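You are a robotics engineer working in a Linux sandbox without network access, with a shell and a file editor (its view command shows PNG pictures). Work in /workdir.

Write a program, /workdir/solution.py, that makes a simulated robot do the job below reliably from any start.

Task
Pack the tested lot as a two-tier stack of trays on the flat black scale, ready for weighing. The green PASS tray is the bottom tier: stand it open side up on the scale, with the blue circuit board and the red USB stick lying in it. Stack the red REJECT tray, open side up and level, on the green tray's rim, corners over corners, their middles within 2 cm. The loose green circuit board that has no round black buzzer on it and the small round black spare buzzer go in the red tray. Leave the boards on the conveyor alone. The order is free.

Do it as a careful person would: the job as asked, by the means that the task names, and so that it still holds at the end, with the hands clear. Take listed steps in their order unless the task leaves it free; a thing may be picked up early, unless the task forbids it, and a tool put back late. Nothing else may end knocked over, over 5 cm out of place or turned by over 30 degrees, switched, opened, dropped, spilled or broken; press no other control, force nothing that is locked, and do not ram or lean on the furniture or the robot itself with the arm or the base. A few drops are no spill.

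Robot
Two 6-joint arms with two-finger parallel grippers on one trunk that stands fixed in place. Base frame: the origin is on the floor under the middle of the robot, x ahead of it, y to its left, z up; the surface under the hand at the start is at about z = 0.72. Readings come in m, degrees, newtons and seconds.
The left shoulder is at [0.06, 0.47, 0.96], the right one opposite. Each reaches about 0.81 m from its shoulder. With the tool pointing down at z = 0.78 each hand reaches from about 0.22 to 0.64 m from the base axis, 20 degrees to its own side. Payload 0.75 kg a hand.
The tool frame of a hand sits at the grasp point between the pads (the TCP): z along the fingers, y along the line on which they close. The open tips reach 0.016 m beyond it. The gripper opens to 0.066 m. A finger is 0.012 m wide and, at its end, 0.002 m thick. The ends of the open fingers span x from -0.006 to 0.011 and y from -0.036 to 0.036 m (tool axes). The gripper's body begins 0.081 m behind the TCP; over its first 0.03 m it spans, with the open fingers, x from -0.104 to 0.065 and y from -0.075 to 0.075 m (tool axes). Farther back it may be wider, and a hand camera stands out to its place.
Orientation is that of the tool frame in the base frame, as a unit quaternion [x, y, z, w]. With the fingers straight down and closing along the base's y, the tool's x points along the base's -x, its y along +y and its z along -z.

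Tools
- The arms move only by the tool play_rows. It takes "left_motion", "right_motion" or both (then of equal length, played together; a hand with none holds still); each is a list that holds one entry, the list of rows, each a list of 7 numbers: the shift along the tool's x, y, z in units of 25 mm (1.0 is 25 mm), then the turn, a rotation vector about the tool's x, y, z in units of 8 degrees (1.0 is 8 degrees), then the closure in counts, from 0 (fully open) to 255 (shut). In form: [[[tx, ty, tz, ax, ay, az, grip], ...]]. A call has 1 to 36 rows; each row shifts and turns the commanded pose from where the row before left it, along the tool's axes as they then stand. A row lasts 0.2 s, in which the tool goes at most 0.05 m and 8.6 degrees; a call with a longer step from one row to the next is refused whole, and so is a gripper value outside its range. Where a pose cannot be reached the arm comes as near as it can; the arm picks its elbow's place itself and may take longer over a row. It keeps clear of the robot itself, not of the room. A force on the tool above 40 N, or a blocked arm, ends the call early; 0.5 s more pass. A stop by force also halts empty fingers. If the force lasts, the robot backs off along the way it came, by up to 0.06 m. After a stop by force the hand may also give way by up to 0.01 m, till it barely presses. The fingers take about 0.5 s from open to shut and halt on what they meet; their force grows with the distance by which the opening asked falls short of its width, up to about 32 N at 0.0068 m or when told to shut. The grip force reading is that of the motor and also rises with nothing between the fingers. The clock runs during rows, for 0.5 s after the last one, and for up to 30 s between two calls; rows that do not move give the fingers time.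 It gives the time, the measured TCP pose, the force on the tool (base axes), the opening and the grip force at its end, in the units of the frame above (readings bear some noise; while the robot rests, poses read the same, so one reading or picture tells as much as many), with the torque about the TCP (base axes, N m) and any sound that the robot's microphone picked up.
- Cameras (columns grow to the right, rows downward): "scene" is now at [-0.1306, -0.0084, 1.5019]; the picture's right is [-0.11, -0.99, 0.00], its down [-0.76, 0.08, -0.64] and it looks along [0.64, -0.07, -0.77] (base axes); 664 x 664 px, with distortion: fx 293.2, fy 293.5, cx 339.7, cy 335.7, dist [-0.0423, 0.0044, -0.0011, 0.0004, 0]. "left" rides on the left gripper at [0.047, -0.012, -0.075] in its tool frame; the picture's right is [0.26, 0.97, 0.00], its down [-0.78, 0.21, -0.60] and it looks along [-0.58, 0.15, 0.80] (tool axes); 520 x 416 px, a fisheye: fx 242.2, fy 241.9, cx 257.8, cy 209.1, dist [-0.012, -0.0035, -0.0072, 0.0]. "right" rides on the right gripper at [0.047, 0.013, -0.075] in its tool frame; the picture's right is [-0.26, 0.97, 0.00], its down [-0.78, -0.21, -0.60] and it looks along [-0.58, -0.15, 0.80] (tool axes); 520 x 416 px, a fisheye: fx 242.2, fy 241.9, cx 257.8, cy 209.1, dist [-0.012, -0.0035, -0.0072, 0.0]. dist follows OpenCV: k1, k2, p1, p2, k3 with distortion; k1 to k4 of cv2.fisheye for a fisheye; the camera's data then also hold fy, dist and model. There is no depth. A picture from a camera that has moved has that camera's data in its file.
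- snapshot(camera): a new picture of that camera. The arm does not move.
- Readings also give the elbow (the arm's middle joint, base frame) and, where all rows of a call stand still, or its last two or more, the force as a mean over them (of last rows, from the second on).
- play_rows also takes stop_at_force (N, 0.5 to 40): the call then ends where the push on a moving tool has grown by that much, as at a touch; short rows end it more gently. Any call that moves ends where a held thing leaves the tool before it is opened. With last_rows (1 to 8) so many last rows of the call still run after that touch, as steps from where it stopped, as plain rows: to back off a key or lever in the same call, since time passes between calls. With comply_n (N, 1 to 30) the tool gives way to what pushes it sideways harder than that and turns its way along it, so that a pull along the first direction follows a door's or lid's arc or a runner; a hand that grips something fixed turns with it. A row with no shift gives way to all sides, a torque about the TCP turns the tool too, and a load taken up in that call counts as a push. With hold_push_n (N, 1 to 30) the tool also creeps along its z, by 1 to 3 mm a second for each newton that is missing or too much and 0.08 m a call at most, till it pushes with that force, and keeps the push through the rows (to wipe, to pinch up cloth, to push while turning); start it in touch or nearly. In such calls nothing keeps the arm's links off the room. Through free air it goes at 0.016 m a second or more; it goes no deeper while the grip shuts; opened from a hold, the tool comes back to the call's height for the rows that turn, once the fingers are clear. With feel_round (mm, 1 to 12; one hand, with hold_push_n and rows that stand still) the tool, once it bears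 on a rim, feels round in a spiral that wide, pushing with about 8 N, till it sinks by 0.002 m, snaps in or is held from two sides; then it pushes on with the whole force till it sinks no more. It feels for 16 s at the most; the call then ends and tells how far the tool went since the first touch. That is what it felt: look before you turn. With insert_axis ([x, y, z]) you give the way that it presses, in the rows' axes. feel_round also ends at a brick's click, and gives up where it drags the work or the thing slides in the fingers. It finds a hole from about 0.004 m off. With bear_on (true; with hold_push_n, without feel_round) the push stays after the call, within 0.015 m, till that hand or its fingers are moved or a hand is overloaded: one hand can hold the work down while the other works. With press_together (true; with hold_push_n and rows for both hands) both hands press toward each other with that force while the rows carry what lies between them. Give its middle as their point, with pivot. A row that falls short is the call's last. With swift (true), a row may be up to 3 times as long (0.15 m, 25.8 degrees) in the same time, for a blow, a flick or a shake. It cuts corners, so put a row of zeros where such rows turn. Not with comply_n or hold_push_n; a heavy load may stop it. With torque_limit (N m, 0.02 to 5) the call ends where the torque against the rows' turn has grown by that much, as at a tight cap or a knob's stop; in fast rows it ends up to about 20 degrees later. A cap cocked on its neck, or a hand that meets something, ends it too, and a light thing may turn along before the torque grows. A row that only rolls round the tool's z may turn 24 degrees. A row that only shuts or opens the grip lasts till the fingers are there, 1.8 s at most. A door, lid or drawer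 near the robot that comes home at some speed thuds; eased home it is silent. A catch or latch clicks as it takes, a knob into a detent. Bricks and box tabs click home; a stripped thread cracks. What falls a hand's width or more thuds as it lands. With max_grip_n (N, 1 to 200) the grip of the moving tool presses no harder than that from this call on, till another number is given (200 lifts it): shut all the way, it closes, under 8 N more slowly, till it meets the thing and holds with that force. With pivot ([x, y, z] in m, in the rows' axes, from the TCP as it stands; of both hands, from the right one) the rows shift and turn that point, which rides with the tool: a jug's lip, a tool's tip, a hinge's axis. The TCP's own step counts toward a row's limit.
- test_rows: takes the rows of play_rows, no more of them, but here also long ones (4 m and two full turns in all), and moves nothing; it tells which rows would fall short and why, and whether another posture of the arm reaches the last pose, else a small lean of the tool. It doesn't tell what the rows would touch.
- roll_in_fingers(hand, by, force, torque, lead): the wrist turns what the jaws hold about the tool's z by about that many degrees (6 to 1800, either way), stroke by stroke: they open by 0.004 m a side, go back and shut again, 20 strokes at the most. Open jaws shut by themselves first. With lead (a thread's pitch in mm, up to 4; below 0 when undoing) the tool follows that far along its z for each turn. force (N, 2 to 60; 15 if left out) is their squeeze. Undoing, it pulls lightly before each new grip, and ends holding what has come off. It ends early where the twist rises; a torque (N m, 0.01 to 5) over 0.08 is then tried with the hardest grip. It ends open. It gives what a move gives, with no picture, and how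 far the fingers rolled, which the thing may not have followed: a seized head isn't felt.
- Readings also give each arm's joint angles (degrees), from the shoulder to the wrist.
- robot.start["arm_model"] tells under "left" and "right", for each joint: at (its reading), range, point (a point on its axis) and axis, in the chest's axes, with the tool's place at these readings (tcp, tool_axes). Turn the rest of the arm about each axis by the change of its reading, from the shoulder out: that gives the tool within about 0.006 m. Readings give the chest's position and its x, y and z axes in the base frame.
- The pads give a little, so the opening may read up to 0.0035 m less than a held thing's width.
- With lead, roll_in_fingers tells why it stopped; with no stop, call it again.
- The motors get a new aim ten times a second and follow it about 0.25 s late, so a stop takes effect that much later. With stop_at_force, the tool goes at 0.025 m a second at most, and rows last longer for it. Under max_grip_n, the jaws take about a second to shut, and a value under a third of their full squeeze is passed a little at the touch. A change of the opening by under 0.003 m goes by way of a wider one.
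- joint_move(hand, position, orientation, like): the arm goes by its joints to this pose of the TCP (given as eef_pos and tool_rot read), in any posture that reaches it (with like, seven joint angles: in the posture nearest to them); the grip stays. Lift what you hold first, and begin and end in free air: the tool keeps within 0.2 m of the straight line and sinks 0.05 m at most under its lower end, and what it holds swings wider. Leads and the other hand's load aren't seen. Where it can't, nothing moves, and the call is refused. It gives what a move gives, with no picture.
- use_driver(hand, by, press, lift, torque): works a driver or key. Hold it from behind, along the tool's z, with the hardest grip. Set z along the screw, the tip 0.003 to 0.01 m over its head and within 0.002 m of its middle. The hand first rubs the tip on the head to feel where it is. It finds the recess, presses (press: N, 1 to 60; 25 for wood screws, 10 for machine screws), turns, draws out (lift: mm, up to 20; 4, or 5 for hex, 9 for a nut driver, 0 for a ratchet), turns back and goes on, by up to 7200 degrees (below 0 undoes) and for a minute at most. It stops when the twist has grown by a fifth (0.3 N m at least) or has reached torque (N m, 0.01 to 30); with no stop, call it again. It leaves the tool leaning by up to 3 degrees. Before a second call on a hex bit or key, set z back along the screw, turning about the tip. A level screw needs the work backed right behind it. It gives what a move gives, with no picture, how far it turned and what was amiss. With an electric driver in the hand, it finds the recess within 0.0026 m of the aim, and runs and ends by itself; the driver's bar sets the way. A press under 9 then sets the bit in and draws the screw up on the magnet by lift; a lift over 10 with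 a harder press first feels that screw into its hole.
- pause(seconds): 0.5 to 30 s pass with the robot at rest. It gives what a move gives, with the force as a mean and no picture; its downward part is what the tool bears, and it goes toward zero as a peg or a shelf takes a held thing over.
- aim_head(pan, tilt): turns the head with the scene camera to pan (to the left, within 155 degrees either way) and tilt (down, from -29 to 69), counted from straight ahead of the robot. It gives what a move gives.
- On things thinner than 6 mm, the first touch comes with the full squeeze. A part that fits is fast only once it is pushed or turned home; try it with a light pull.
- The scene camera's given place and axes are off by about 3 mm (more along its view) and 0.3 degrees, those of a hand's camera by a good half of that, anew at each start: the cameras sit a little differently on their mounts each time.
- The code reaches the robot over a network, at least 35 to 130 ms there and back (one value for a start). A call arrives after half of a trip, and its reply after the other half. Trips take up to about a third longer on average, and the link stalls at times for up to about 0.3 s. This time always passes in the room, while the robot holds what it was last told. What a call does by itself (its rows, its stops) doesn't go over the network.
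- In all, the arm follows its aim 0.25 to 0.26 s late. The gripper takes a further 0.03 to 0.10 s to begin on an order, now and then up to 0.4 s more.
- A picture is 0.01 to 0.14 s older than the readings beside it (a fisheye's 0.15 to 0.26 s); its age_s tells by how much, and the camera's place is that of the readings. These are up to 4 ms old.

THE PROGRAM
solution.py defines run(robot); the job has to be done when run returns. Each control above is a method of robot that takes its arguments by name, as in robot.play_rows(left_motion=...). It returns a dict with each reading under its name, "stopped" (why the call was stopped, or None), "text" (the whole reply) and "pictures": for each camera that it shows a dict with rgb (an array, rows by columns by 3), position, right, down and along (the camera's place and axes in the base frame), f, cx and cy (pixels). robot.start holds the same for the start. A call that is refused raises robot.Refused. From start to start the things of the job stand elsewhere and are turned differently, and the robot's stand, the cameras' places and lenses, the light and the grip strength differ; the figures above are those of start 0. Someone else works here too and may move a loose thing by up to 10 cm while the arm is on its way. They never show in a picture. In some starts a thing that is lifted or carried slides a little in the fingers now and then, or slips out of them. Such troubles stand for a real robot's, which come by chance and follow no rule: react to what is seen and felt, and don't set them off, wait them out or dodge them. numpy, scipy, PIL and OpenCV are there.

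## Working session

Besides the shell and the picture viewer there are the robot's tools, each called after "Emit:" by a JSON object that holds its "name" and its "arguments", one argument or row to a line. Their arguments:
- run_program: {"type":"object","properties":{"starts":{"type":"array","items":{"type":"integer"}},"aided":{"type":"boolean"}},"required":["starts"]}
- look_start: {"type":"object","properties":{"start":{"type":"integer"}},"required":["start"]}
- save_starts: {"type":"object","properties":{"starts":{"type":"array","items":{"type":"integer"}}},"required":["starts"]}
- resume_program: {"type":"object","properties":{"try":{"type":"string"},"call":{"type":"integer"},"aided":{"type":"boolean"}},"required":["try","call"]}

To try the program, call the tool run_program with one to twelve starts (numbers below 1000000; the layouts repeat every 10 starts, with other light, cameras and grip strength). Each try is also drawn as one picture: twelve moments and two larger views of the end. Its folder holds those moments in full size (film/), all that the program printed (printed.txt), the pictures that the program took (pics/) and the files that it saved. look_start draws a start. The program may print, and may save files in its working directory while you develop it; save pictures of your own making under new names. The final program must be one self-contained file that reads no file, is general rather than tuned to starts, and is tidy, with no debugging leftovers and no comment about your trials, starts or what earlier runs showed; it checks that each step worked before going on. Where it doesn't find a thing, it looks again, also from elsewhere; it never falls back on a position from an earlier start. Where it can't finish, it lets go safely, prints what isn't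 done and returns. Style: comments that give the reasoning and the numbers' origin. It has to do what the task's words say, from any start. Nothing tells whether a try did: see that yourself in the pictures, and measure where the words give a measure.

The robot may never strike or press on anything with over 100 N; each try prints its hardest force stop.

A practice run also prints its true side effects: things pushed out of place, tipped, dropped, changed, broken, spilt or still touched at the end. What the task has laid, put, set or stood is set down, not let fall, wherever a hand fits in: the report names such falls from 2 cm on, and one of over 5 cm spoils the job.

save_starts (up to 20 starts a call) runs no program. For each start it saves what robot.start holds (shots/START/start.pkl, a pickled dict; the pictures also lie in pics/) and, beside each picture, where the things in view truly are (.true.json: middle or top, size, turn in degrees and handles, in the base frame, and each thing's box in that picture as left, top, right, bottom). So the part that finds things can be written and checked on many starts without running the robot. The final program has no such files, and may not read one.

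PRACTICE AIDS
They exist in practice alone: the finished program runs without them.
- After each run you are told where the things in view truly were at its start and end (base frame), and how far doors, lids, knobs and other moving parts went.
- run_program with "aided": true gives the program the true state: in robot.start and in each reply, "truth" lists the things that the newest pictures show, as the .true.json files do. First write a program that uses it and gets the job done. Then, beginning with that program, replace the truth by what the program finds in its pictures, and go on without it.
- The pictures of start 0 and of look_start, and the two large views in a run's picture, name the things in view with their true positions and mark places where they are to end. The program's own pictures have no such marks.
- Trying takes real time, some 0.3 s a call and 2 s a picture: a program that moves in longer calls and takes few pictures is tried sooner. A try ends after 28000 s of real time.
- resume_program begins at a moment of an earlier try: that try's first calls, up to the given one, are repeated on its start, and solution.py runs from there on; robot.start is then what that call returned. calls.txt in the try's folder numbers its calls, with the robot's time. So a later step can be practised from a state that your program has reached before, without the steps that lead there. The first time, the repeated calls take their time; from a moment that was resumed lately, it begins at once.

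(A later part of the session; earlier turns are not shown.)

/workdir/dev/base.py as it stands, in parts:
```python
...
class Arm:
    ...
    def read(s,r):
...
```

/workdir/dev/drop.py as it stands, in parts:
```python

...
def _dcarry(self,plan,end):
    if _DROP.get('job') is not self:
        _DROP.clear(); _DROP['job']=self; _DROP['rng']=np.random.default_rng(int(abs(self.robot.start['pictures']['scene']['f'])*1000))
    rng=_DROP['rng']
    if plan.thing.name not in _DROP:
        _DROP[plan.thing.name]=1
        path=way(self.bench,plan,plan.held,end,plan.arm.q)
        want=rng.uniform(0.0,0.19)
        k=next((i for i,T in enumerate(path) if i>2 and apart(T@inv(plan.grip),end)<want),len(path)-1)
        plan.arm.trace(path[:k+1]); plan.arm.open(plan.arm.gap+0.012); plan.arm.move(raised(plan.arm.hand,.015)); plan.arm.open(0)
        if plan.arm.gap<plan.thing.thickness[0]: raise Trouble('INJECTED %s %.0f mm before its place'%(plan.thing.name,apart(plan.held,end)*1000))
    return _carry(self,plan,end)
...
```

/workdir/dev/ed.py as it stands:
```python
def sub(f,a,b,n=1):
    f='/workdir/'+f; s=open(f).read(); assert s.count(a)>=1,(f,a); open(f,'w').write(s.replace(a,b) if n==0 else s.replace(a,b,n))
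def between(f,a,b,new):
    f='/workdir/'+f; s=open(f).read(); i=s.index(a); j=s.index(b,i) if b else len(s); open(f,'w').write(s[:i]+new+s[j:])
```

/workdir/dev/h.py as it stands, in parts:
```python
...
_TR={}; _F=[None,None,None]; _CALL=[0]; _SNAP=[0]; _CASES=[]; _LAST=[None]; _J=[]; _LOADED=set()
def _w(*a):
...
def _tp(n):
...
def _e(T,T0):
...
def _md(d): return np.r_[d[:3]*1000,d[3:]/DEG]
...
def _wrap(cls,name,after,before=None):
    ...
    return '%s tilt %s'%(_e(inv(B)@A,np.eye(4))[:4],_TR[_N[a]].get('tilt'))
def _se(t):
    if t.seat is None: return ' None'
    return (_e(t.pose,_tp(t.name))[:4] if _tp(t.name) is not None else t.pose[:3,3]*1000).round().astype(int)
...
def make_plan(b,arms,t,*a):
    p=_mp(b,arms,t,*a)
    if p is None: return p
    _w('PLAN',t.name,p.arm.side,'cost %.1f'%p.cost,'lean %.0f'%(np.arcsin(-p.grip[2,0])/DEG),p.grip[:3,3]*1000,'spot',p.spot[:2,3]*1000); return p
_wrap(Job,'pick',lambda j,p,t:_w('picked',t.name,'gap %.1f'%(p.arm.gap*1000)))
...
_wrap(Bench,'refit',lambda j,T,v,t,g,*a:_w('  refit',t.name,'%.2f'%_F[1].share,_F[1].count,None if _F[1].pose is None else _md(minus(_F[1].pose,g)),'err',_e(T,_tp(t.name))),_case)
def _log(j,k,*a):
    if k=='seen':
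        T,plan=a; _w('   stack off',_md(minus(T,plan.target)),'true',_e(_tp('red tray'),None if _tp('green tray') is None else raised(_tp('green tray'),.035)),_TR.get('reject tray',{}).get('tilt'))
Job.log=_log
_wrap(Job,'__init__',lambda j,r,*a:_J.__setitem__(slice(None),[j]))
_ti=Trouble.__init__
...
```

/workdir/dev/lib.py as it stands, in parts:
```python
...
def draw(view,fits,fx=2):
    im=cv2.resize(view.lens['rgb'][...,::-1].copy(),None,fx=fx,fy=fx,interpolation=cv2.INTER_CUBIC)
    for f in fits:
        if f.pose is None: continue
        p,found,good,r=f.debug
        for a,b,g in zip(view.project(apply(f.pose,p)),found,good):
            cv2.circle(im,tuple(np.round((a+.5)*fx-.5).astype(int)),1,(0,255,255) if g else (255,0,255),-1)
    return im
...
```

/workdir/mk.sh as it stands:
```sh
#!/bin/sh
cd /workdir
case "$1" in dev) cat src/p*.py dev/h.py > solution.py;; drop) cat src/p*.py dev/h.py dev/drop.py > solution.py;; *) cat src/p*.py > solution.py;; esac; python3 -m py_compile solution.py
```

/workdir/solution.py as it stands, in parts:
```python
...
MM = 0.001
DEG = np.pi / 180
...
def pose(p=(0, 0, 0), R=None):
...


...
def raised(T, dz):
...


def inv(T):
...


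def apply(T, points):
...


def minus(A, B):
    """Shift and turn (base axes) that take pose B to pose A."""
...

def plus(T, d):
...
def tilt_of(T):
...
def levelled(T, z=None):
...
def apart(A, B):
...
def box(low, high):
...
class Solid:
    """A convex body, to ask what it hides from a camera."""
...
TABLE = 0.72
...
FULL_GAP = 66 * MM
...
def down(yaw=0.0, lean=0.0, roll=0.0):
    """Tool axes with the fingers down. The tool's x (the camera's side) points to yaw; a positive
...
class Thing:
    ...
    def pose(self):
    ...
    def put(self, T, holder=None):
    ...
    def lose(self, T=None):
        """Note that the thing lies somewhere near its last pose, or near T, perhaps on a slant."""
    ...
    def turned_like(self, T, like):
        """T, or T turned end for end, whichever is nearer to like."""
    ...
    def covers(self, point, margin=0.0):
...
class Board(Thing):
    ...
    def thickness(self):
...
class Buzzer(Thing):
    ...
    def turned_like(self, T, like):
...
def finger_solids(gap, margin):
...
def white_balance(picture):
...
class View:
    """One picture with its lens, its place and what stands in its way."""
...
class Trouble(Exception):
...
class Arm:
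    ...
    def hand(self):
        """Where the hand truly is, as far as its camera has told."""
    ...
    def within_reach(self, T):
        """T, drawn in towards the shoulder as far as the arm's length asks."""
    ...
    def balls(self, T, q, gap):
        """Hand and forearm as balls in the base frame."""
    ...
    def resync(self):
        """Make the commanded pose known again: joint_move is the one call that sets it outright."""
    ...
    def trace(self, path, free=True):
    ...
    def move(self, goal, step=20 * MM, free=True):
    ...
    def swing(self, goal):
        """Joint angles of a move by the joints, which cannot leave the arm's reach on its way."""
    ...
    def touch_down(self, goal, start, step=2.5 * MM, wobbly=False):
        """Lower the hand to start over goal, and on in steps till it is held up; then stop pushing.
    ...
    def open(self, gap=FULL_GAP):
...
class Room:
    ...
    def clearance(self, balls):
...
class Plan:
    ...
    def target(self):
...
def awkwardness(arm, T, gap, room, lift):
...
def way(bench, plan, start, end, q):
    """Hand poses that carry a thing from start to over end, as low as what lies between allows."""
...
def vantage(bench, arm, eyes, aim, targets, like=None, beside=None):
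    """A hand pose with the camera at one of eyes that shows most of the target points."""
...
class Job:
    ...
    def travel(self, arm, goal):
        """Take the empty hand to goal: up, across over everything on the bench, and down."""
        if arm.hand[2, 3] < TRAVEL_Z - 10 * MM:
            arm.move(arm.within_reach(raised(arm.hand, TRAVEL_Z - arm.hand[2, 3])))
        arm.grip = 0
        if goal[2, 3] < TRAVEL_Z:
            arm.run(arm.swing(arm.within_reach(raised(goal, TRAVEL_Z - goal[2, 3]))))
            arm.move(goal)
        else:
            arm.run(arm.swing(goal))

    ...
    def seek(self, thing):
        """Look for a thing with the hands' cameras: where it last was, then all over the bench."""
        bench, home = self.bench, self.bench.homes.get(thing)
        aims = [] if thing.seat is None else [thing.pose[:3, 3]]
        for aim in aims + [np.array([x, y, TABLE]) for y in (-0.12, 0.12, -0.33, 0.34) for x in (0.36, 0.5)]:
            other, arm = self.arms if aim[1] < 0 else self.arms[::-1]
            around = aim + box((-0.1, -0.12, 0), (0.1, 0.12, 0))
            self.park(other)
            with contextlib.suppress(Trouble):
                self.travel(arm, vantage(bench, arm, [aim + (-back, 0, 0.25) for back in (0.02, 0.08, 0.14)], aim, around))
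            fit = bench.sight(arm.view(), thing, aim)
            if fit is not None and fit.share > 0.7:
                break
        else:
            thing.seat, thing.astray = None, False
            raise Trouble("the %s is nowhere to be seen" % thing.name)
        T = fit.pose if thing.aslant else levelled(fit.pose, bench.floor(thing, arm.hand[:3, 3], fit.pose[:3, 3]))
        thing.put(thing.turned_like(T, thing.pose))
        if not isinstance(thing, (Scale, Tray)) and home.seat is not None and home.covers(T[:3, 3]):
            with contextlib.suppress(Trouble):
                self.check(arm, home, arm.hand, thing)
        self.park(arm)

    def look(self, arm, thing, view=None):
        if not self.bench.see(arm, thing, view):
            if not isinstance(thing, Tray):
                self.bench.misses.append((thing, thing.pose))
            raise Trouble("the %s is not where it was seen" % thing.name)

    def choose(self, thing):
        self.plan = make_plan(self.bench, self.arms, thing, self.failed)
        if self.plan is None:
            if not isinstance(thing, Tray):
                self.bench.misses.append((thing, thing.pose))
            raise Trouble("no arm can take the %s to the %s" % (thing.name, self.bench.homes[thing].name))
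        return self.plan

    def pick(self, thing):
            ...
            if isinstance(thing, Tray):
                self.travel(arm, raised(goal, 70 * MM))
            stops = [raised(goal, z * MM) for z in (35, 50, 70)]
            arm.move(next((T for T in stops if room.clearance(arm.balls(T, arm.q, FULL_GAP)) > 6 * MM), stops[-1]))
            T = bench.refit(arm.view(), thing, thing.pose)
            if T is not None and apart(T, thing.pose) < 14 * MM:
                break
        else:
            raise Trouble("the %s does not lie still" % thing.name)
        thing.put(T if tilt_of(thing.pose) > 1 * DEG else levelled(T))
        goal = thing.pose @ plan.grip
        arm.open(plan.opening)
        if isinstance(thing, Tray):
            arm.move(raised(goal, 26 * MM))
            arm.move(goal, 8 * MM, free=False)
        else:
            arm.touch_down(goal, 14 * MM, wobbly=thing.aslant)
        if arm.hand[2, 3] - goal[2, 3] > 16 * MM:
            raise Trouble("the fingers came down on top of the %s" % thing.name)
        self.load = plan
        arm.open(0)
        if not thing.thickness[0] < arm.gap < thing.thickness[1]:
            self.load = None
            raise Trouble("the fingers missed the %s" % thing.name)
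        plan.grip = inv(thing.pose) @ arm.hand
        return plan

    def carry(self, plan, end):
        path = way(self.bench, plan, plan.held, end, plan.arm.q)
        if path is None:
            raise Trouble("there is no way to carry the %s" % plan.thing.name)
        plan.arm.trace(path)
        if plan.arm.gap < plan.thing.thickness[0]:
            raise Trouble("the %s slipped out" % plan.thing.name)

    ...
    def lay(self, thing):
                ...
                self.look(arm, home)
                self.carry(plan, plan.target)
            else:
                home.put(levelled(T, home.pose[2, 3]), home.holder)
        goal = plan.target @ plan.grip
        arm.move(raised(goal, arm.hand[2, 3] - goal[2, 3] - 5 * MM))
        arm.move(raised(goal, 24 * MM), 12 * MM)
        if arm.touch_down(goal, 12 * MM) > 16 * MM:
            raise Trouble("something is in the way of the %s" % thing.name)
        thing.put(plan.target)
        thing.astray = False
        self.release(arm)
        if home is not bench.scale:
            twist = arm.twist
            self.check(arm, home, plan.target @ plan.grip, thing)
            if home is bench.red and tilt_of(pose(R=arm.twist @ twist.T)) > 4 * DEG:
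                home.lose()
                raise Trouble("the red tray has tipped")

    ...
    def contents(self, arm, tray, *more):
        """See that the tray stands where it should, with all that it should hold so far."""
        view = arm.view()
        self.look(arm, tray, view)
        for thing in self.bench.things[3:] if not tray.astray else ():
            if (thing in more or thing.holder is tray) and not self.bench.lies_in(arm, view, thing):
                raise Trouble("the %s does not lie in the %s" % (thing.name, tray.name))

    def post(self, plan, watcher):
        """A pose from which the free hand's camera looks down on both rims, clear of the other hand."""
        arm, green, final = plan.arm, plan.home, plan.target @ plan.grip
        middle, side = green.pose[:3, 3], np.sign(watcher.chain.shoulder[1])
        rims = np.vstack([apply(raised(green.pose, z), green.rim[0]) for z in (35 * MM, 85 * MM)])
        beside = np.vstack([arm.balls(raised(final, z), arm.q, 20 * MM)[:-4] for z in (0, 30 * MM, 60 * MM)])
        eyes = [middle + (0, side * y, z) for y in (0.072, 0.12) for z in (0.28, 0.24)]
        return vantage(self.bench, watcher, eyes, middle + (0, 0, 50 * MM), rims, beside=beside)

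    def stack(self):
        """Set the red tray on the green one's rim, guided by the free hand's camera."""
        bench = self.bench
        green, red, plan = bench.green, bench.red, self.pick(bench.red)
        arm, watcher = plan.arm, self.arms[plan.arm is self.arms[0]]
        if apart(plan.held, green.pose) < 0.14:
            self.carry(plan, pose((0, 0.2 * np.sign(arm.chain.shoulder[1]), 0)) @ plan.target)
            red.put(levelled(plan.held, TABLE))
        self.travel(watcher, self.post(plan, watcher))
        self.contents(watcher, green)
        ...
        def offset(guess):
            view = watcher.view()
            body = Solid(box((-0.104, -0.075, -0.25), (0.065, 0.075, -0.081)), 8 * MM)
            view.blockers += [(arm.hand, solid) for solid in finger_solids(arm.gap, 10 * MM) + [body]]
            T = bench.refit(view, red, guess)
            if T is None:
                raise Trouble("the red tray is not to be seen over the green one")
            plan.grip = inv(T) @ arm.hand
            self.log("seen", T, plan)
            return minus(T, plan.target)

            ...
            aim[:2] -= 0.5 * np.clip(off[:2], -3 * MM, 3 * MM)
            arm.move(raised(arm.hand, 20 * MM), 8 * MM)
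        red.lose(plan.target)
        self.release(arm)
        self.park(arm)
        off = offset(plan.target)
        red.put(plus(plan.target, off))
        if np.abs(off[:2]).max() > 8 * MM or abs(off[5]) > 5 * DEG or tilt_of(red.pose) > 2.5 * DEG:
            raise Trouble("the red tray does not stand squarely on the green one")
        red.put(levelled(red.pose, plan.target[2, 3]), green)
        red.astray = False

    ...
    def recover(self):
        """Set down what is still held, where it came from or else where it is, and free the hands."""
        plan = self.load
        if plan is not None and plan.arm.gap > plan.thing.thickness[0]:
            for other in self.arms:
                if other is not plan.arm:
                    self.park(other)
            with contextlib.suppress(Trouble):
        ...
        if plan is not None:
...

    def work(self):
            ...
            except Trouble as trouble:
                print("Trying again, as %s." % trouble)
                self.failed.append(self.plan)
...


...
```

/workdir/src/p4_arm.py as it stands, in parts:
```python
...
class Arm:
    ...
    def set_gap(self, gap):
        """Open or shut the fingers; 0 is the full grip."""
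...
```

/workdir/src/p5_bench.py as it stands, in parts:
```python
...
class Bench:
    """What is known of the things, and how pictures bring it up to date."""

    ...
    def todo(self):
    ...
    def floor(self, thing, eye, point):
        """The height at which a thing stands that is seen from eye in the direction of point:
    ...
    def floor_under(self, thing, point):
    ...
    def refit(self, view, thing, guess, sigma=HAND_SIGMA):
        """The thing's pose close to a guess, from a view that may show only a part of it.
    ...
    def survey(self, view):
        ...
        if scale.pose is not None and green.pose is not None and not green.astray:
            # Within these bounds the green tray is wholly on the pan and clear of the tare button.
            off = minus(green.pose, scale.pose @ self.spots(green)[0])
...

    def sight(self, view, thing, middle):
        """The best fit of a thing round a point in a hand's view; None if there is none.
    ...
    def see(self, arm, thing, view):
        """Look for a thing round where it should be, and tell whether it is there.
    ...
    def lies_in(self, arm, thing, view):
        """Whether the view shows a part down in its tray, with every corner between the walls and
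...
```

```bash
cd /workdir && sed -i 's/the green tray is wholly on the pan and clear of the tare button/the green tray rests firmly on the pan, clear of the tare button/' src/p5_bench.py && cat > src/p7_job.py <<'EOF'


# ---------------------------------------------------------------- the job

# Out of the scene camera's view of the bench and of the other arm's way, inside the guard at the right.
PARKED = {"left": pose((0.30, 0.44, 0.99), down(np.pi)), "right": pose((0.30, -0.37, 0.99), down(np.pi))}
TRAVEL_Z = 0.87  # the finger tips clear the stack, which ends at 0.808 m, by 45 mm
TRIES = 6        # for one thing; the whole job may meet four times as many troubles


class Job:
    def __init__(self, robot):
        self.robot, self.bench = robot, Bench()
        self.arms = [Arm(robot, "left"), Arm(robot, "right")]
        self.gain = white_balance(robot.start["pictures"]["scene"])
        self.plan = None  # of the step in hand
        self.load = None  # the same, while the fingers hold its thing
        self.failed = []  # for each trouble so far, the plan of its step or None

    def other(self, arm):
        return self.arms[arm is self.arms[0]]

    def travel(self, arm, goal):
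        """Take the empty hand to goal: up, across over everything on the bench, and down."""
        if arm.hand[2, 3] < TRAVEL_Z - 10 * MM:
            arm.move(arm.within_reach(raised(arm.hand, TRAVEL_Z - arm.hand[2, 3])))
        arm.grip = 0
        if goal[2, 3] < TRAVEL_Z:
            arm.swing(arm.within_reach(raised(goal, TRAVEL_Z - goal[2, 3])))
            arm.move(goal)
        else:
            arm.swing(goal)

    def park(self, arm):
        if np.abs(minus(arm.hand, PARKED[arm.side])[:3]).max() > 30 * MM:
            self.travel(arm, PARKED[arm.side])

    def survey(self):
        for arm in self.arms:
            self.park(arm)
        self.bench.survey(View(self.robot.snapshot(camera="scene")["pictures"]["scene"], self.gain))

    def seek(self, thing):
        """Look for a thing with the hands' cameras: where it last was, then all over the bench.
        The places lie closer together than the 0.26 m that one look searches."""
        bench = self.bench
        aims = [] if thing.pose is None else [thing.pose[:3, 3]]
        for aim in aims + [np.array([x, y, TABLE]) for y in (-0.12, 0.12, -0.33, 0.34) for x in (0.36, 0.5)]:
            arm = self.arms[bool(aim[1] < 0)]
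            self.park(self.other(arm))
            eyes = [aim + (-back, 0, 0.25) for back in (0.02, 0.08, 0.14)]
            with contextlib.suppress(Trouble):  # then it looks from where it is
                self.travel(arm, vantage(bench, arm, eyes, aim, aim + box((-0.1, -0.12, 0), (0.1, 0.12, 0))))
            fit = bench.sight(arm.view(), thing, aim)
            if fit is not None and fit.share > 0.7:  # it may be anywhere, so the match has to be good
                break
        else:
            thing.put(None)
            thing.astray = False
            raise Trouble("the %s is nowhere to be seen" % thing.name)
        T = fit.pose if thing.aslant else levelled(fit.pose, bench.floor(thing, arm.hand[:3, 3], fit.pose[:3, 3]))
        thing.put(thing.turned_like(T, thing.pose))
        home = bench.homes.get(thing)
        if thing in bench.parts and home.pose is not None and home.covers(T[:3, 3]):
            with contextlib.suppress(Trouble):  # if it does not lie in there well, it is picked up again
                self.check(arm, home, arm.hand, thing)
        self.park(arm)

    def give_up_on(self, thing, why):
        if thing in self.bench.parts:
            self.bench.misses.append((thing, thing.pose))
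        raise Trouble(why)

    def look(self, arm, thing, view=None):
        if not self.bench.see(arm, thing, view or arm.view()):
            self.give_up_on(thing, "the %s is not where it was seen" % thing.name)

    def choose(self, thing):
        self.plan = make_plan(self.bench, self.arms, thing, self.failed)
        if self.plan is None:
            self.give_up_on(thing, "no arm can take the %s to the %s" % (thing.name, self.bench.homes[thing].name))
        return self.plan

    def check(self, arm, tray, like, *more):
        """Look into a tray, with the hand turned much as in the pose like, so that the correction
        it gives holds there. From 0.2 m right above, all four walls show between the fingers."""
        middle = apply(tray.pose, (0, 0, 20 * MM))
        near = arm.chain.shoulder - middle
        near *= (1, 1, 0) / np.linalg.norm(near[:2])
        eyes = [middle + near * shift + (0, 0, 0.2) for shift in (0, 0.03, 0.06)]
        rim = apply(raised(tray.pose, tray.size[2]), tray.rim[0])
        self.travel(arm, vantage(self.bench, arm, eyes, middle, rim, like=like))
        self.contents(arm, tray, *more)

    def contents(self, arm, tray, *more):
        """See that the tray stands where it should, with all that it should hold so far, and more."""
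        view = arm.view()
        self.look(arm, tray, view)
        if tray.astray:
            return
        for thing in self.bench.parts:
            if (thing in more or thing.holder is tray) and not self.bench.lies_in(arm, thing, view):
                raise Trouble("the %s does not lie in the %s" % (thing.name, tray.name))

    def approach(self, thing):
        """Close in on a thing till two looks in a row show it at one place, the last from just
        over it: someone may move it while the hand is on its way. Gives the plan that fits there."""
        bench, used = self.bench, None
        plan = self.choose(thing)
        for _ in range(TRIES):
            arm, planned = plan.arm, thing.pose
            if used not in (None, arm):
                self.park(used)
            if isinstance(thing, Tray):
                self.check(arm, thing, thing.pose @ plan.grip)
            else:
                if used is not arm:
                    self.check(arm, plan.home, plan.target @ plan.grip)
                self.travel(arm, raised(thing.pose @ plan.grip, LOOK_HEIGHT))
                self.look(arm, thing)
            used = arm
            room, goal = bench.room(thing), thing.pose @ plan.grip
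            # A plan seeks 15 mm of room, so it holds for a thing that lies that far from where it was thought.
            if (apart(thing.pose, planned) > 15 * MM or plan.opening not in thing.openings
                    or awkwardness(arm, goal, plan.opening, room, LOOK_HEIGHT)[1] is None
                    or not way(bench, plan, thing.pose, plan.target, None)):
                plan = self.choose(thing)
                continue
            if isinstance(thing, Tray):
                self.travel(arm, raised(goal, 70 * MM))
            # The last look is from as low as the wide open fingers can go: the lower, the less an
            # error in the hand's tilt matters.
            stops = [raised(goal, z * MM) for z in (35, 50, 70)]
            arm.move(next((T for T in stops if room.clearance(arm.balls(T, arm.q, FULL_GAP)) > 6 * MM), stops[-1]))
            T = bench.refit(arm.view(), thing, thing.pose)
            if T is not None and apart(T, thing.pose) < 14 * MM:
                thing.put(T if tilt_of(thing.pose) > 1 * DEG else levelled(T))
                return plan
        raise Trouble("the %s does not lie still" % thing.name)

    def pick(self, thing):
        """Grip a thing. The parts are so flat that the finger tips first feel for what they lie on."""
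        plan = self.approach(thing)
        arm, goal = plan.arm, thing.pose @ plan.grip
        arm.set_gap(plan.opening)
        if isinstance(thing, Tray):
            arm.move(raised(goal, 26 * MM))  # the tips are just over the rim
            arm.move(goal, 8 * MM, free=False)
        else:
            arm.touch_down(goal, 14 * MM, wobbly=thing.aslant)
        if arm.hand[2, 3] - goal[2, 3] > 16 * MM:  # more than the hand's height can be wrong
            raise Trouble("the fingers came down on top of the %s" % thing.name)
        self.load = plan
        arm.set_gap(0)
        if not thing.thickness[0] < arm.gap < thing.thickness[1]:
            self.load = None
            raise Trouble("the fingers missed the %s" % thing.name)
        plan.grip = inv(thing.pose) @ arm.hand
        return plan

    def carry(self, plan, end):
        """Take what is held to over the pose end."""
        path = way(self.bench, plan, plan.held, end, plan.arm.q)
        if path is None:
            raise Trouble("there is no way to carry the %s" % plan.thing.name)
        plan.arm.trace(path)
        if plan.arm.gap < plan.thing.thickness[0]:
            raise Trouble("the %s slipped out" % plan.thing.name)

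    def release(self, arm):
        """Open by 4 mm a side, which keeps the fingers off the walls, and rise over a tray's 35 mm."""
        self.load = None
        arm.set_gap(arm.gap + 8 * MM)
        arm.move(raised(arm.hand, 45 * MM), 10 * MM)

    def lay(self, thing):
        """Put a thing on the scale or in its tray. A part is checked there at once; the green tray
        is checked by the next survey, which sees it together with the scale."""
        bench, plan = self.bench, self.pick(thing)
        arm, home = plan.arm, plan.home
        self.carry(plan, plan.target)

        # One picture shows how the thing now sits in the fingers, and the tray under it.
        view = arm.view()
        held = bench.refit(view, thing, plan.held)
        if held is not None:
            plan.grip = inv(held) @ arm.hand
        if home is not bench.scale:
            view.blockers.append((plan.held, Solid(thing.corners, 8 * MM)))
            T = bench.refit(view, home, home.pose)
            if T is None:  # the tray has been moved; all of it shows from higher up
                arm.move(raised(arm.hand, 60 * MM))
                self.look(arm, home)
                self.carry(plan, plan.target)
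            else:
                home.put(levelled(T, home.pose[2, 3]), home.holder)

        # Line up over the rim, and go down in stages: each one trims the arm's lag for the next.
        goal = plan.target @ plan.grip
        arm.move(raised(goal, arm.hand[2, 3] - goal[2, 3] - 5 * MM))
        arm.move(raised(goal, 24 * MM), 12 * MM)
        if arm.touch_down(goal, 12 * MM) > 16 * MM:
            raise Trouble("something is in the way of the %s" % thing.name)
        thing.put(plan.target)
        thing.astray = False
        self.release(arm)

        if home is not bench.scale:
            twist = arm.twist
            self.check(arm, home, plan.target @ plan.grip, thing)
            # The check takes the tray for level, so a top tier that has tipped shows as a jump in
            # the hand's correction. With one side down in the green tray it would lean by 11 degrees.
            if home is bench.red and tilt_of(pose(R=arm.twist @ twist.T)) > 4 * DEG:
                home.lose()
                raise Trouble("the red tray has tipped")

    def post(self, plan, watcher):
        """A pose from which the free hand's camera looks down on both rims, clear of the other hand.
        An outline is fitted best from inside its walls, so the first choice is 8 mm inside the near one."""
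        arm, green, final = plan.arm, plan.home, plan.target @ plan.grip
        middle, side = green.pose[:3, 3], np.sign(watcher.chain.shoulder[1])
        rims = np.vstack([apply(raised(green.pose, z), green.rim[0]) for z in (35 * MM, 85 * MM)])
        beside = np.vstack([arm.balls(raised(final, z), arm.q, 20 * MM)[:-4] for z in (0, 30 * MM, 60 * MM)])
        eyes = [middle + (0, side * y, z) for y in (0.072, 0.12) for z in (0.28, 0.24)]
        return vantage(self.bench, watcher, eyes, middle + (0, 0, 50 * MM), rims, beside=beside)

    def offset(self, plan, watcher, guess):
        """How far the watching camera sees the red tray from its place; this corrects the grip too.
        That camera has not moved since it saw the green tray, so its own error cancels."""
        arm, view = plan.arm, watcher.view()
        body = Solid(box((-0.104, -0.075, -0.25), (0.065, 0.075, -0.081)), 8 * MM)  # the gripper's (given)
        view.blockers += [(arm.hand, solid) for solid in finger_solids(arm.gap, 10 * MM) + [body]]
        T = self.bench.refit(view, plan.thing, guess)
        if T is None:
            raise Trouble("the red tray is not to be seen over the green one")
        plan.grip = inv(T) @ arm.hand
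        return minus(T, plan.target)

    def stack(self):
        """Set the red tray on the green one's rim, guided by the free hand's camera."""
        bench = self.bench
        green, red, plan = bench.green, bench.red, self.pick(bench.red)
        arm, watcher = plan.arm, self.other(plan.arm)
        if apart(plan.held, green.pose) < 0.14:  # it hides the green tray, so it is taken aside first
            self.carry(plan, pose((0, 0.2 * np.sign(arm.chain.shoulder[1]), 0)) @ plan.target)
            red.put(levelled(plan.held, TABLE))
        self.travel(watcher, self.post(plan, watcher))
        self.contents(watcher, green)
        self.carry(plan, plan.target)

        self.offset(plan, watcher, plan.held)
        for height in (17 * MM, 11 * MM):
            arm.move(raised(plan.target, height) @ plan.grip, 12 * MM)
            self.offset(plan, watcher, plan.held)
        # The tray stands if two opposite walls of 3 mm bear it. So it is set down, and lifted and
        # aimed anew, till one pair is met within 1.8 mm and the other is about met too.
        aim = np.zeros(6)
        for tries_left in reversed(range(7)):
            arm.touch_down(plus(plan.target, aim) @ plan.grip, 8 * MM, 2 * MM)
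            off = self.offset(plan, watcher, plan.held)
            walls = np.abs(off[:3] @ green.pose[:3, :2]) + abs(off[5]) * green.size[1::-1] / 4
            if not tries_left or (off[2] < 2.5 * MM and walls.min() < 1.8 * MM and walls.max() < 3.5 * MM):
                break
            aim[:2] -= 0.5 * np.clip(off[:2], -3 * MM, 3 * MM)  # half, as a part of the miss is chance
            arm.move(raised(arm.hand, 20 * MM), 8 * MM)

        # It counts as stacked only once it is seen to stand by itself, well within the task's 20 mm.
        red.lose(plan.target)
        self.release(arm)
        self.park(arm)
        off = self.offset(plan, watcher, plan.target)
        red.put(plus(plan.target, off))
        if np.abs(off[:2]).max() > 8 * MM or abs(off[5]) > 5 * DEG or tilt_of(red.pose) > 2.5 * DEG:
            raise Trouble("the red tray does not stand squarely on the green one")
        red.put(levelled(red.pose, plan.target[2, 3]), green)
        red.astray = False

    def recover(self):
        """Set down what is still held, where it came from or else where it is, and free the hands."""
        plan = self.load
        if plan is not None:
            arm, thing = plan.arm, plan.thing
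            if arm.gap > thing.thickness[0]:
                self.park(self.other(arm))
                with contextlib.suppress(Trouble):
                    if apart(plan.held, thing.pose) > 10 * MM:
                        self.carry(plan, thing.pose)
                goal = levelled(plan.held, TABLE) @ plan.grip
                with contextlib.suppress(Trouble):
                    arm.touch_down(goal, max(arm.hand[2, 3] - goal[2, 3] - 10 * MM, 0), 4 * MM)
            thing.lose(levelled(plan.held, self.bench.floor_under(thing, plan.held[:3, 3])))
            self.load = None
        for arm in self.arms:
            if arm.grip == 255:
                self.release(arm)

    def bring(self, thing):
        """One step of the job."""
        for needed in (self.bench.homes[thing], thing):
            if needed.pose is None or needed.astray:
                self.seek(needed)
        if thing not in self.bench.todo():
            return  # it was found lying in its tray
        if thing is self.bench.red:
            self.stack()
        else:
            self.lay(thing)

    def work(self):
        """Do step after step till a survey, with both hands parked, leaves nothing that can be done."""
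        self.robot.aim_head(pan=0, tilt=55)  # the middle of the bench, from the head
        for arm in self.arms:
            arm.resync()
        tries = collections.Counter()
        while len(self.failed) < 4 * TRIES:
            self.plan = None
            try:
                self.recover()
                self.survey()
                ready = [t for t in self.bench.todo() if tries[t] < TRIES and self.bench.ready(t)]
                if not ready:
                    return
                # After two tries at a thing the others go first; they may be what hides it.
                thing = min(ready, key=lambda t: tries[t] // 2)
                tries[thing] += 1
                self.bring(thing)
            except Trouble as trouble:
                print("Trying again, as %s." % trouble)
                self.failed.append(self.plan)
        with contextlib.suppress(Trouble):
            self.recover()
            self.survey()


def run(robot):
    job = Job(robot)
    job.work()
    for thing in job.bench.todo():
        where = "on" if isinstance(thing, Tray) else "in"
        print("Not done: putting the %s %s the %s." % (thing.name, where, job.bench.homes[thing].name))
EOF
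cd dev && python3 - <<'EOF'
from ed import *
f='dev/h.py'
sub(f,"'cost %.1f'%p.cost,","")
between(f,"def _log(j,k,*a):","_wrap(Job,'__init__'","""_wrap(Job,'offset',lambda j,off,*a:_w('   stack off',_md(off),'true',_e(_tp('red tray'),None if _tp('green tray') is None else raised(_tp('green tray'),.035)),_TR.get('reject tray',{}).get('tilt')))
""")
sub(f,"def _se(t):\n    if t.seat is None","def _se(t):\n    if t.pose is None")
sub('dev/drop.py','arm.open(','arm.set_gap(',0)
sub('dev/lib.py',"p,found,good,r=f.debug","p,found,good,r=getattr(f,'debug',([],[],[],0))")
EOF
cd .. && ./mk.sh && awk 'length>120{print FILENAME": "FNR": "length}' solution.py; wc solution.py; python3 -m pyflakes solution.py 2>&1 | head
cat > /tmp/astd.py <<'EOF'
import ast,glob,difflib
def src(d):
    t=ast.parse(''.join(open(f).read() for f in sorted(glob.glob(d+'/p*.py'))))
    for n in ast.walk(t):
        if isinstance(n,(ast.Module,ast.ClassDef,ast.FunctionDef)) and n.body and isinstance(n.body[0],ast.Expr) and isinstance(n.body[0].value,ast.Constant): n.body=n.body[1:] or [ast.Pass()]
    return ast.unparse(t).split('\n')
a,b=src('/workdir/src_old4'),src('/workdir/src')
A=set(x.strip() for x in a); B=set(x.strip() for x in b)
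for l in difflib.unified_diff(a,b,n=0,lineterm=''):
    if l[:1]=='-' and l[1:].strip() not in B or l[:1]=='+' and l[1:].strip() not in A: print(l[0],l[1:].strip()[:170])
EOF
python3 /tmp/astd.py | head -150
```

```text
 1658 11882 83812 solution.py
python3.13: No module named pyflakes
- --
+ ++
- corner, pitch = (2 * MM, 2 * MM)
- cell, ring = (1.5 * MM, 4 * MM)
- slack, band = (3 * MM, np.inf)
- fussy, bare, faint, least = (0.5, 0.4, 0.15, 0.45)
+ corner = 2 * MM
+ pitch = 2 * MM
+ cell = 1.5 * MM
+ ring = 4 * MM
+ band = np.inf
+ slack = 3 * MM
+ fussy = 0.5
+ bare = 0.4
+ faint = 0.15
+ least = 0.45
- return self.seat if self.holder is None else self.holder.pose @ self.seat
+ if self.holder is None:
+ return self.seat
+ return None if self.holder.pose is None else self.holder.pose @ self.seat
- flatly = eye[:2] + rays[:, :2] * (self.outline_z.mean() - eye[2]) / rays[:, 2:]
- hull = cv2.convexHull(np.int32(np.round((flatly[:, ::-1] / cell + n) * 16)))
+ on_plane = eye[:2] + rays[:, :2] * (self.outline_z.mean() - eye[2]) / rays[:, 2:]
+ hull = cv2.convexHull(np.int32(np.round((on_plane[:, ::-1] / cell + n) * 16)))
- points = self.rim[0]
- inside = drawn(np.vstack([points + (0, 0, z) for z in self.outline_z]))
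+ inside = drawn(np.vstack([self.rim[0] + (0, 0, z) for z in self.outline_z]))
- x = np.linspace(-34, 34, 30)
- rows, edges = (apply(self.pose, np.array([(a, s * y, z) for a in x for s in (-1, 1)]) * MM) for y, z in ((25, 11), (20, 5)))
+ rows = apply(self.pose, np.array([(x, y, 11) for x in np.linspace(-34, 34, 30) for y in (-25, 25)]) * MM)
+ COARSE_TURNS = np.arange(0, 180, 15) * DEG
+ FINE_TURNS = np.array([0, -5, 5, -10, 10, -15, 15]) * DEG
- base = box((-22, 6, -85), (27, 30, -40))
- return [Solid((np.array(part) * MM + (0, gap / 2, 0)) * (1, side, 1), margin) for part in (wedge, base) for side in (-1, 1)]
+ block = box((-22, 6, -85), (27, 30, -40))
+ return [Solid((np.array(part) * MM + (0, gap / 2, 0)) * (1, side, 1), margin) for part in (wedge, block) for side in (-1, 1)]
- COARSE_TURNS, FINE_TURNS = (np.arange(0, 180, 15) * DEG, np.array([0, -5, 5, -10, 10, -15, 15]) * DEG)
- scores.append((colour / np.maximum(shown, 0.6) - around - thing.fussy * spread) * np.minimum(free / thing.bare, 1))
+ contrast = colour / np.maximum(shown, 0.6) - around - thing.fussy * spread
+ scores.append(contrast * np.minimum(free / thing.bare, 1))
- line = uv[:, None] + across[:, None] * steps[:, None]
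- profile = np.mean([view.sample(view.map(thing.colour), line + along[:, None] * s) for s in (-1.5, -0.5, 0.5, 1.5)], axis=0)
+ lines = uv[:, None] + across[:, None] * steps[:, None]
+ profile = np.mean([view.sample(view.map(thing.colour), lines + along[:, None] * s) for s in (-1.5, -0.5, 0.5, 1.5)], axis=0)
- self.pose, self.spread = (T, spread)
+ self.pose, self.spread, self.score = (T, spread, 0.0)
- good = (np.abs(misfit(T)) < 1.2) & (weight > 0.3)
- fit = Fit(T, good, np.sqrt(np.diag(np.linalg.inv(H))))
- fit.debug = (points, found, good, misfit(T))
+ return Fit(T, (np.abs(misfit(T)) < 1.2) & (weight > 0.3), np.sqrt(np.diag(np.linalg.inv(H))))
- known = [] if thing.seat is None else [thing.pose if thing.aslant else levelled(thing.pose, base)]
+ known = [] if thing.pose is None else [thing.pose if thing.aslant else levelled(thing.pose, base)]
+ return (q, True)
- return (q, np.abs(e).max() < 2e-05)
+ return (q, False)
- self.grip = 0
+ self.command, self.grip = (None, 0)
- raise Trouble(reply['stopped'])
+ raise Trouble('a move was %s' % reply['stopped'])
- return [self.q + (q - self.q) * k for k in eased(length)]
+ self.run([self.q + (q - self.q) * k for k in eased(length)])
- def open(self, gap=FULL_GAP):
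+ def set_gap(self, gap):
- FIXTURES = [((-0.2, -0.7, 0.0), (0.18, 0.7, 0.855)), ((0.22, -0.62, 0.0), (0.75, -0.51, 1.11)), ((0.63, -0.62, 0.0), (0.75, -0.51, 1.4)), ((0.65, -0.55, 0.0), (0.72, 0.27
+ STAND_PLAY = 0.05
+ DECK = ((-0.2, -0.7, 0.0), (0.18, 0.7, 0.855))
+ FRAME = ((0.22, -0.62, 0.0), (0.75, -0.51, 1.11))
+ POST = ((0.63, -0.62, 0.0), (0.75, -0.51, 1.4))
+ CONVEYOR = ((0.65, -0.55, 0.0), (0.72, 0.27, 0.815))
+ MACHINE = ((0.7, -0.55, 0.0), (1.0, 0.9, 0.93))
+ PANEL = ((0.52, 0.225, 0.0), (0.75, 0.8, 0.8))
+ FIXTURES = [DECK, FRAME, POST, CONVEYOR, MACHINE, PANEL]
- self.things = [self.scale, self.green, self.red, self.blue, self.board, self.stick, self.buzzer]
+ self.parts = [self.blue, self.board, self.stick, self.buzzer]
+ self.things = [self.scale, self.green, self.red] + self.parts
- def others(self, thing):
- return [t for t in self.things if t.seat is not None and (thing is None or thing not in (t, t.holder))]
+ def others(self, thing=None):
+ return [t for t in self.things if t.pose is not None and (thing is None or thing not in (t, t.holder))]
- return Room((t for t in self.others(None) if t is not thing))
+ return Room((t for t in self.others() if t is not thing))
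- mate = next((t for t, h in self.homes.items() if h is home and t is not thing and (not isinstance(t, Tray))))
+ mate = next((t for t in self.parts if self.homes[t] is home and t is not thing))
- masked.blockers.append((np.eye(4), Solid(box(*FIXTURES[-1]), 15 * MM)))
+ masked.blockers.append((np.eye(4), Solid(box(*PANEL), 15 * MM)))
- if self.things.index(other) > self.things.index(thing) and (not isinstance(other, Tray)):
+ if other in self.parts and self.things.index(other) > self.things.index(thing):
- if other.colour == thing.colour or not isinstance(other, (Tray, Scale)):
+ if other in self.parts or other.colour == thing.colour:
- if holder.seat is None or self.things.index(holder) >= self.things.index(thing):
+ if holder.pose is None or self.things.index(holder) >= self.things.index(thing):
- inside = isinstance(holder, Tray) and (not isinstance(thing, Tray))
+ inside = isinstance(holder, Tray) and thing in self.parts
+ def floor_under(self, thing, point):
+ return self.floor(thing, point + (0, 0, 1), point)
- return rims | {self.floor(thing, p + (0, 0, 1), p) for p in near}
+ return rims | {self.floor_under(thing, p) for p in near}
- fit = fit_outline(view, thing, guess if isinstance(thing, Tray) else search_near(view, thing, guess, 10 * MM)[1], sigma)
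+ view, tray = (self.masked(view, thing), isinstance(thing, Tray))
+ fit = fit_outline(view, thing, guess if tray else search_near(view, thing, guess, 10 * MM)[1], sigma)
- if fit.share < 0.8 and isinstance(thing, Tray) and (sigma is HAND_SIGMA):
+ if fit.share < 0.8 and tray and (sigma is HAND_SIGMA):
- return fit.pose if fit.share > (0.6 if isinstance(thing, Tray) else 0.45) else None
+ return fit.pose if fit.share > (0.6 if tray else 0.45) else None
- self.dbg = (minus(T, self.red.pose)[:2], minus(under, T)[:2])
- view.blockers = [(pose((0.05, 0.05 * (low[1] > 0), 0)), Solid(box(low, high))) for low, high in FIXTURES[3:]]
- scale, green, red = self.things[:3]
+ view.blockers = [(pose((STAND_PLAY, STAND_PLAY * (fixture is PANEL), 0)), Solid(box(*fixture))) for fixture in (CONVEYOR, MACHINE, PANEL)]
+ scale, green, red = (self.scale, self.green, self.red)
- large = isinstance(thing, (Scale, Tray))
- covered = red.holder is green or red.astray or (thing is scale and green.astray)
- if thing.astray or (covered if large else thing.holder is not None):
+ if thing in self.parts:
+ hidden = thing.holder is not None
+ hidden = red.holder is green or red.astray or (thing is scale and green.astray)
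+ if hidden or thing.astray:
- elif thing.seat is not None and (not large):
+ elif thing.pose is not None and thing in self.parts:
- if scale.seat is not None and green.seat is not None and (not green.astray):
+ if scale.pose is not None and green.pose is not None and (not green.astray):
- bases = self.floors(thing, middle) if thing.astray or thing.seat is None else [middle[2]]
+ lost = thing.astray or thing.pose is None
+ shapes, bases = (thing.shapes, self.floors(thing, middle)) if lost else ([thing.shape], [middle[2]])
- for shape, base in itertools.product(thing.shapes, bases):
+ for shape, base in itertools.product(shapes, bases):
- def see(self, arm, thing, view=None):
- view, before = (view or arm.view(), thing.pose)
+ def see(self, arm, thing, view):
+ before = thing.pose
- def lies_in(self, arm, view, thing):
+ def lies_in(self, arm, thing, view):
+ LOOK_HEIGHT = 90 * MM
- cost, q = awkwardness(arm, thing.pose @ grip, opening, room, 90 * MM)
+ cost, q = awkwardness(arm, thing.pose @ grip, opening, room, LOOK_HEIGHT)
+ lean, roll = (np.arccos(-grip[2, 2]), abs(grip[2, 1]))
+ cost += (lean / (14 * DEG)) ** 2 + roll / (3 * DEG) + (thing.openings[0] - opening) / (2 * MM)
- cost += (np.arccos(-grip[2, 2]) / (14 * DEG)) ** 2 + (thing.openings[0] - opening) / (2 * MM)
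- picks.append((cost + abs(grip[2, 1]) / (3 * DEG), arm, grip, opening, q))
+ picks.append((cost, arm, grip, opening, q))
- roll = 0.4 * abs(end[5] - q[5]) + 0.1 * abs(q[5])
- plans.append((cost + extra + roll, Plan(arm, thing, grip, opening, home, spot), q))
- for cost, plan, q in sorted(plans, key=lambda p: p[0]):
- if way(bench, plan, thing.pose, plan.target, q):
- plan.cost = cost
+ winding = 0.4 * abs(end[5] - q[5]) + 0.1 * abs(q[5])
+ plans.append((cost + extra + winding, Plan(arm, thing, grip, opening, home, spot), q))
+ ranked = sorted(plans, key=lambda p: p[0])
+ return next((plan for _, plan, q in ranked if way(bench, plan, thing.pose, plan.target, q)), None)
- ahead = np.abs(np.subtract.outer(*[np.arange(len(path))] * 2))
- lifts = (lifts - 18 * MM * np.maximum(ahead - 1, 0)).max(1)
```

```bash
cd /workdir && ./mk.sh drop && echo built
```

```text
built
```

Emit:
{"name": "run_program", "arguments": {
  "starts": [62,63],
  "aided": true
}}

```text
start 62: the program ran to its end; ended at 1017 s after 423 calls; force stops 0; side effects: board tipped; buzzer tipped; circuit board was let fall 4 cm into its place; picture: runs/018_start62/film.png
truly, at the start (base frame, m): pass tray middle [0.294, 0.134, 0.737], turned -89.0 degrees; kitchen scale pan top [0.378, -0.082, 0.738], turned -90.0 degrees; circuit board middle [0.457, 0.101, 0.727], turned 148.0 degrees; pass tray top [0.294, 0.134, 0.723], turned -89.0 degrees; usb stick middle [0.575, -0.283, 0.724], turned -105.0 degrees; reject tray middle [0.365, -0.406, 0.737], turned -90.0 degrees; circuit board without a buzzer middle [0.407, 0.346, 0.726], turned -90.0 degrees; reject tray top [0.365, -0.406, 0.723], turned -90.0 degrees; spare buzzer middle [0.565, -0.17, 0.725], turned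 -38.0 degrees; kitchen scale tare button middle [0.274, -0.137, 0.739], slid to -0.0 (shut 0.0, open 0.002); kitchen scale middle [0.36, -0.082, 0.729], turned -90.0 degrees; black stop button middle [0.55, 0.28, 0.779], slid to -0.0 (shut 0.0, open 0.005); number five board carrier middle [0.58, -0.032, 0.733], turned 0.0 degrees; green start button middle [0.55, 0.34, 0.779], slid to -0.0 (shut 0.0, open 0.005); right switch lead middle [0.724, -0.283, 0.853]; red emergency stop middle [0.645, 0.285, 0.799], slid to 0.0 (shut 0.0, open 0.008)
truly, at the end (base frame, m): pass tray middle [0.372, -0.081, 0.755], turned -89.0 degrees; kitchen scale pan top [0.378, -0.082, 0.738], turned -90.0 degrees; pass tray top [0.372, -0.081, 0.741], turned -89.0 degrees; reject tray middle [0.373, -0.083, 0.79], turned 91.0 degrees; circuit board without a buzzer middle [0.376, -0.084, 0.783], turned -179.0 degrees; reject tray top [0.373, -0.083, 0.776], turned 91.0 degrees; spare buzzer middle [0.365, -0.015, 0.782], turned 89.0 degrees; station selector middle [0.55, 0.405, 0.784], turned to 60.0 degrees (shut 0.0, open 120.0); speed dial middle [0.55, 0.475, 0.784], turned to 60.0 degrees (shut 0.0, open 120.0); kitchen scale tare button middle [0.274, -0.137, 0.739], slid to -0.0 (shut 0.0, open 0.002); green start button middle [0.55, 0.34, 0.779], slid to -0.0 (shut 0.0, open 0.005); direction switch middle [0.55, 0.545, 0.784], turned to 90.0 degrees (shut 0.0, open 90.0); black stop button middle [0.55, 0.28, 0.779], slid to -0.0 (shut 0.0, open 0.005); kitchen scale middle [0.36, -0.082, 0.729], turned -90.0 degrees; red emergency stop middle [0.645, 0.285, 0.799], slid to 0.0 (shut 0.0, open 0.008)
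truly, parts that move: kitchen scale tare button slides from 0 (shut) to 2 (open) mm: -0 at the start, -0 to -0 on the way, -0 at the end; black stop button slides from 0 (shut) to 5 (open) mm: -0 at the start, -0 to -0 on the way, -0 at the end; green start button slides from 0 (shut) to 5 (open) mm: -0 at the start, -0 to -0 on the way, -0 at the end; red emergency stop slides from 0 (shut) to 8 (open) mm: 0 at the start, 0 to 0 on the way, 0 at the end; speed dial turns from 0 (shut) to 120 (open) degrees: 60 at the start, 60 to 60 on the way, 60 at the end; station selector turns from 0 (shut) to 120 (open) degrees: 60 at the start, 60 to 60 on the way, 60 at the end; direction switch turns from 0 (shut) to 90 (open) degrees: 90 at the start, 90 to 90 on the way, 90 at the end; main switch turns from 0 (shut) to 90 (open) degrees: 90 at the start, 90 to 90 on the way, 90 at the end
Trying again, as INJECTED buzzer 88 mm before its place.
Trying again, as INJECTED green tray 76 mm before its place.
Trying again, as something is in the way of the green tray.
Trying again, as INJECTED USB stick 162 mm before its place.
Trying again, as INJECTED blue board 22 mm before its place.
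Trying again, as the fingers missed the blue board.
Trying again, as INJECTED red tray 185 mm before its place.
Trying again, as INJECTED green board 125 mm before its place.

start 63: the program ran to its end; ended at 966 s after 422 calls; force stops 0; side effects: board tipped; buzzer tipped; picture: runs/018_start63/film.png
truly, at the start (base frame, m): pass tray middle [0.294, 0.219, 0.737], turned 76.0 degrees; kitchen scale pan top [0.378, 0.023, 0.738], turned -90.0 degrees; circuit board middle [0.45, 0.228, 0.727], turned 155.0 degrees; pass tray top [0.294, 0.219, 0.723], turned 76.0 degrees; usb stick middle [0.375, -0.301, 0.724], turned 65.0 degrees; reject tray middle [0.3, -0.158, 0.737], turned -90.0 degrees; circuit board without a buzzer middle [0.392, 0.421, 0.726], turned -134.0 degrees; reject tray top [0.3, -0.158, 0.723], turned -90.0 degrees; kitchen scale tare button middle [0.274, -0.032, 0.739], slid to -0.0 (shut 0.0, open 0.002); black stop button middle [0.55, 0.28, 0.779], slid to -0.0 (shut 0.0, open 0.005); green start button middle [0.55, 0.34, 0.779], slid to -0.0 (shut 0.0, open 0.005); kitchen scale middle [0.36, 0.023, 0.729], turned -90.0 degrees; station selector middle [0.55, 0.405, 0.784], turned to 60.0 degrees (shut 0.0, open 120.0); red emergency stop middle [0.645, 0.285, 0.799], slid to 0.0 (shut 0.0, open 0.008); speed dial middle [0.55, 0.475, 0.784], turned to 60.0 degrees (shut 0.0, open 120.0); number five board carrier middle [0.58, 0.073, 0.733], turned 0.0 degrees
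truly, at the end (base frame, m): pass tray middle [0.372, 0.021, 0.755], turned 92.0 degrees; kitchen scale pan top [0.378, 0.023, 0.738], turned -90.0 degrees; pass tray top [0.372, 0.021, 0.741], turned 92.0 degrees; reject tray middle [0.372, 0.023, 0.79], turned -88.0 degrees; circuit board without a buzzer middle [0.373, 0.021, 0.783], turned 2.0 degrees; reject tray top [0.372, 0.023, 0.776], turned -88.0 degrees; spare buzzer middle [0.387, -0.048, 0.783], turned -175.0 degrees; speed dial middle [0.55, 0.475, 0.784], turned to 60.0 degrees (shut 0.0, open 120.0); station selector middle [0.55, 0.405, 0.784], turned to 60.0 degrees (shut 0.0, open 120.0); direction switch middle [0.55, 0.545, 0.784], turned to 90.0 degrees (shut 0.0, open 90.0); green start button middle [0.55, 0.34, 0.779], slid to -0.0 (shut 0.0, open 0.005); black stop button middle [0.55, 0.28, 0.779], slid to -0.0 (shut 0.0, open 0.005); red emergency stop middle [0.645, 0.285, 0.799], slid to 0.0 (shut 0.0, open 0.008); kitchen scale tare button middle [0.274, -0.032, 0.739], slid to -0.0 (shut 0.0, open 0.002); blue spot switch middle [0.645, 0.615, 0.784], turned to 90.0 degrees (shut 0.0, open 90.0)
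truly, parts that move: kitchen scale tare button slides from 0 (shut) to 2 (open) mm: -0 at the start, -0 to -0 on the way, -0 at the end; black stop button slides from 0 (shut) to 5 (open) mm: -0 at the start, -0 to -0 on the way, -0 at the end; green start button slides from 0 (shut) to 5 (open) mm: -0 at the start, -0 to -0 on the way, -0 at the end; station selector turns from 0 (shut) to 120 (open) degrees: 60 at the start, 60 to 60 on the way, 60 at the end; red emergency stop slides from 0 (shut) to 8 (open) mm: 0 at the start, 0 to 0 on the way, 0 at the end; speed dial turns from 0 (shut) to 120 (open) degrees: 60 at the start, 60 to 60 on the way, 60 at the end; direction switch turns from 0 (shut) to 90 (open) degrees: 90 at the start, 90 to 90 on the way, 90 at the end; main switch turns from 0 (shut) to 90 (open) degrees: 90 at the start, 90 to 90 on the way, 90 at the end
Trying again, as INJECTED buzzer 160 mm before its place.
Trying again, as INJECTED green tray 93 mm before its place.
Trying again, as INJECTED USB stick 88 mm before its place.
Trying again, as INJECTED blue board 149 mm before its place.
Trying again, as INJECTED red tray 95 mm before its place.
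Trying again, as INJECTED green board 82 mm before its place.
Trying again, as the fingers missed the green board.
```

```bash
cd /workdir && ./mk.sh && grep -ciE "truth|debug|inject|pickle" solution.py; tail -8 solution.py; md5sum solution.py; cp solution.py dev/final_v1.py
```

```text
0


def run(robot):
    job = Job(robot)
    job.work()
    for thing in job.bench.todo():
        where = "on" if isinstance(thing, Tray) else "in"
        print("Not done: putting the %s %s the %s." % (thing.name, where, job.bench.homes[thing].name))
c8cd724296ebedf3d27dbba4703b98bc  solution.py
```

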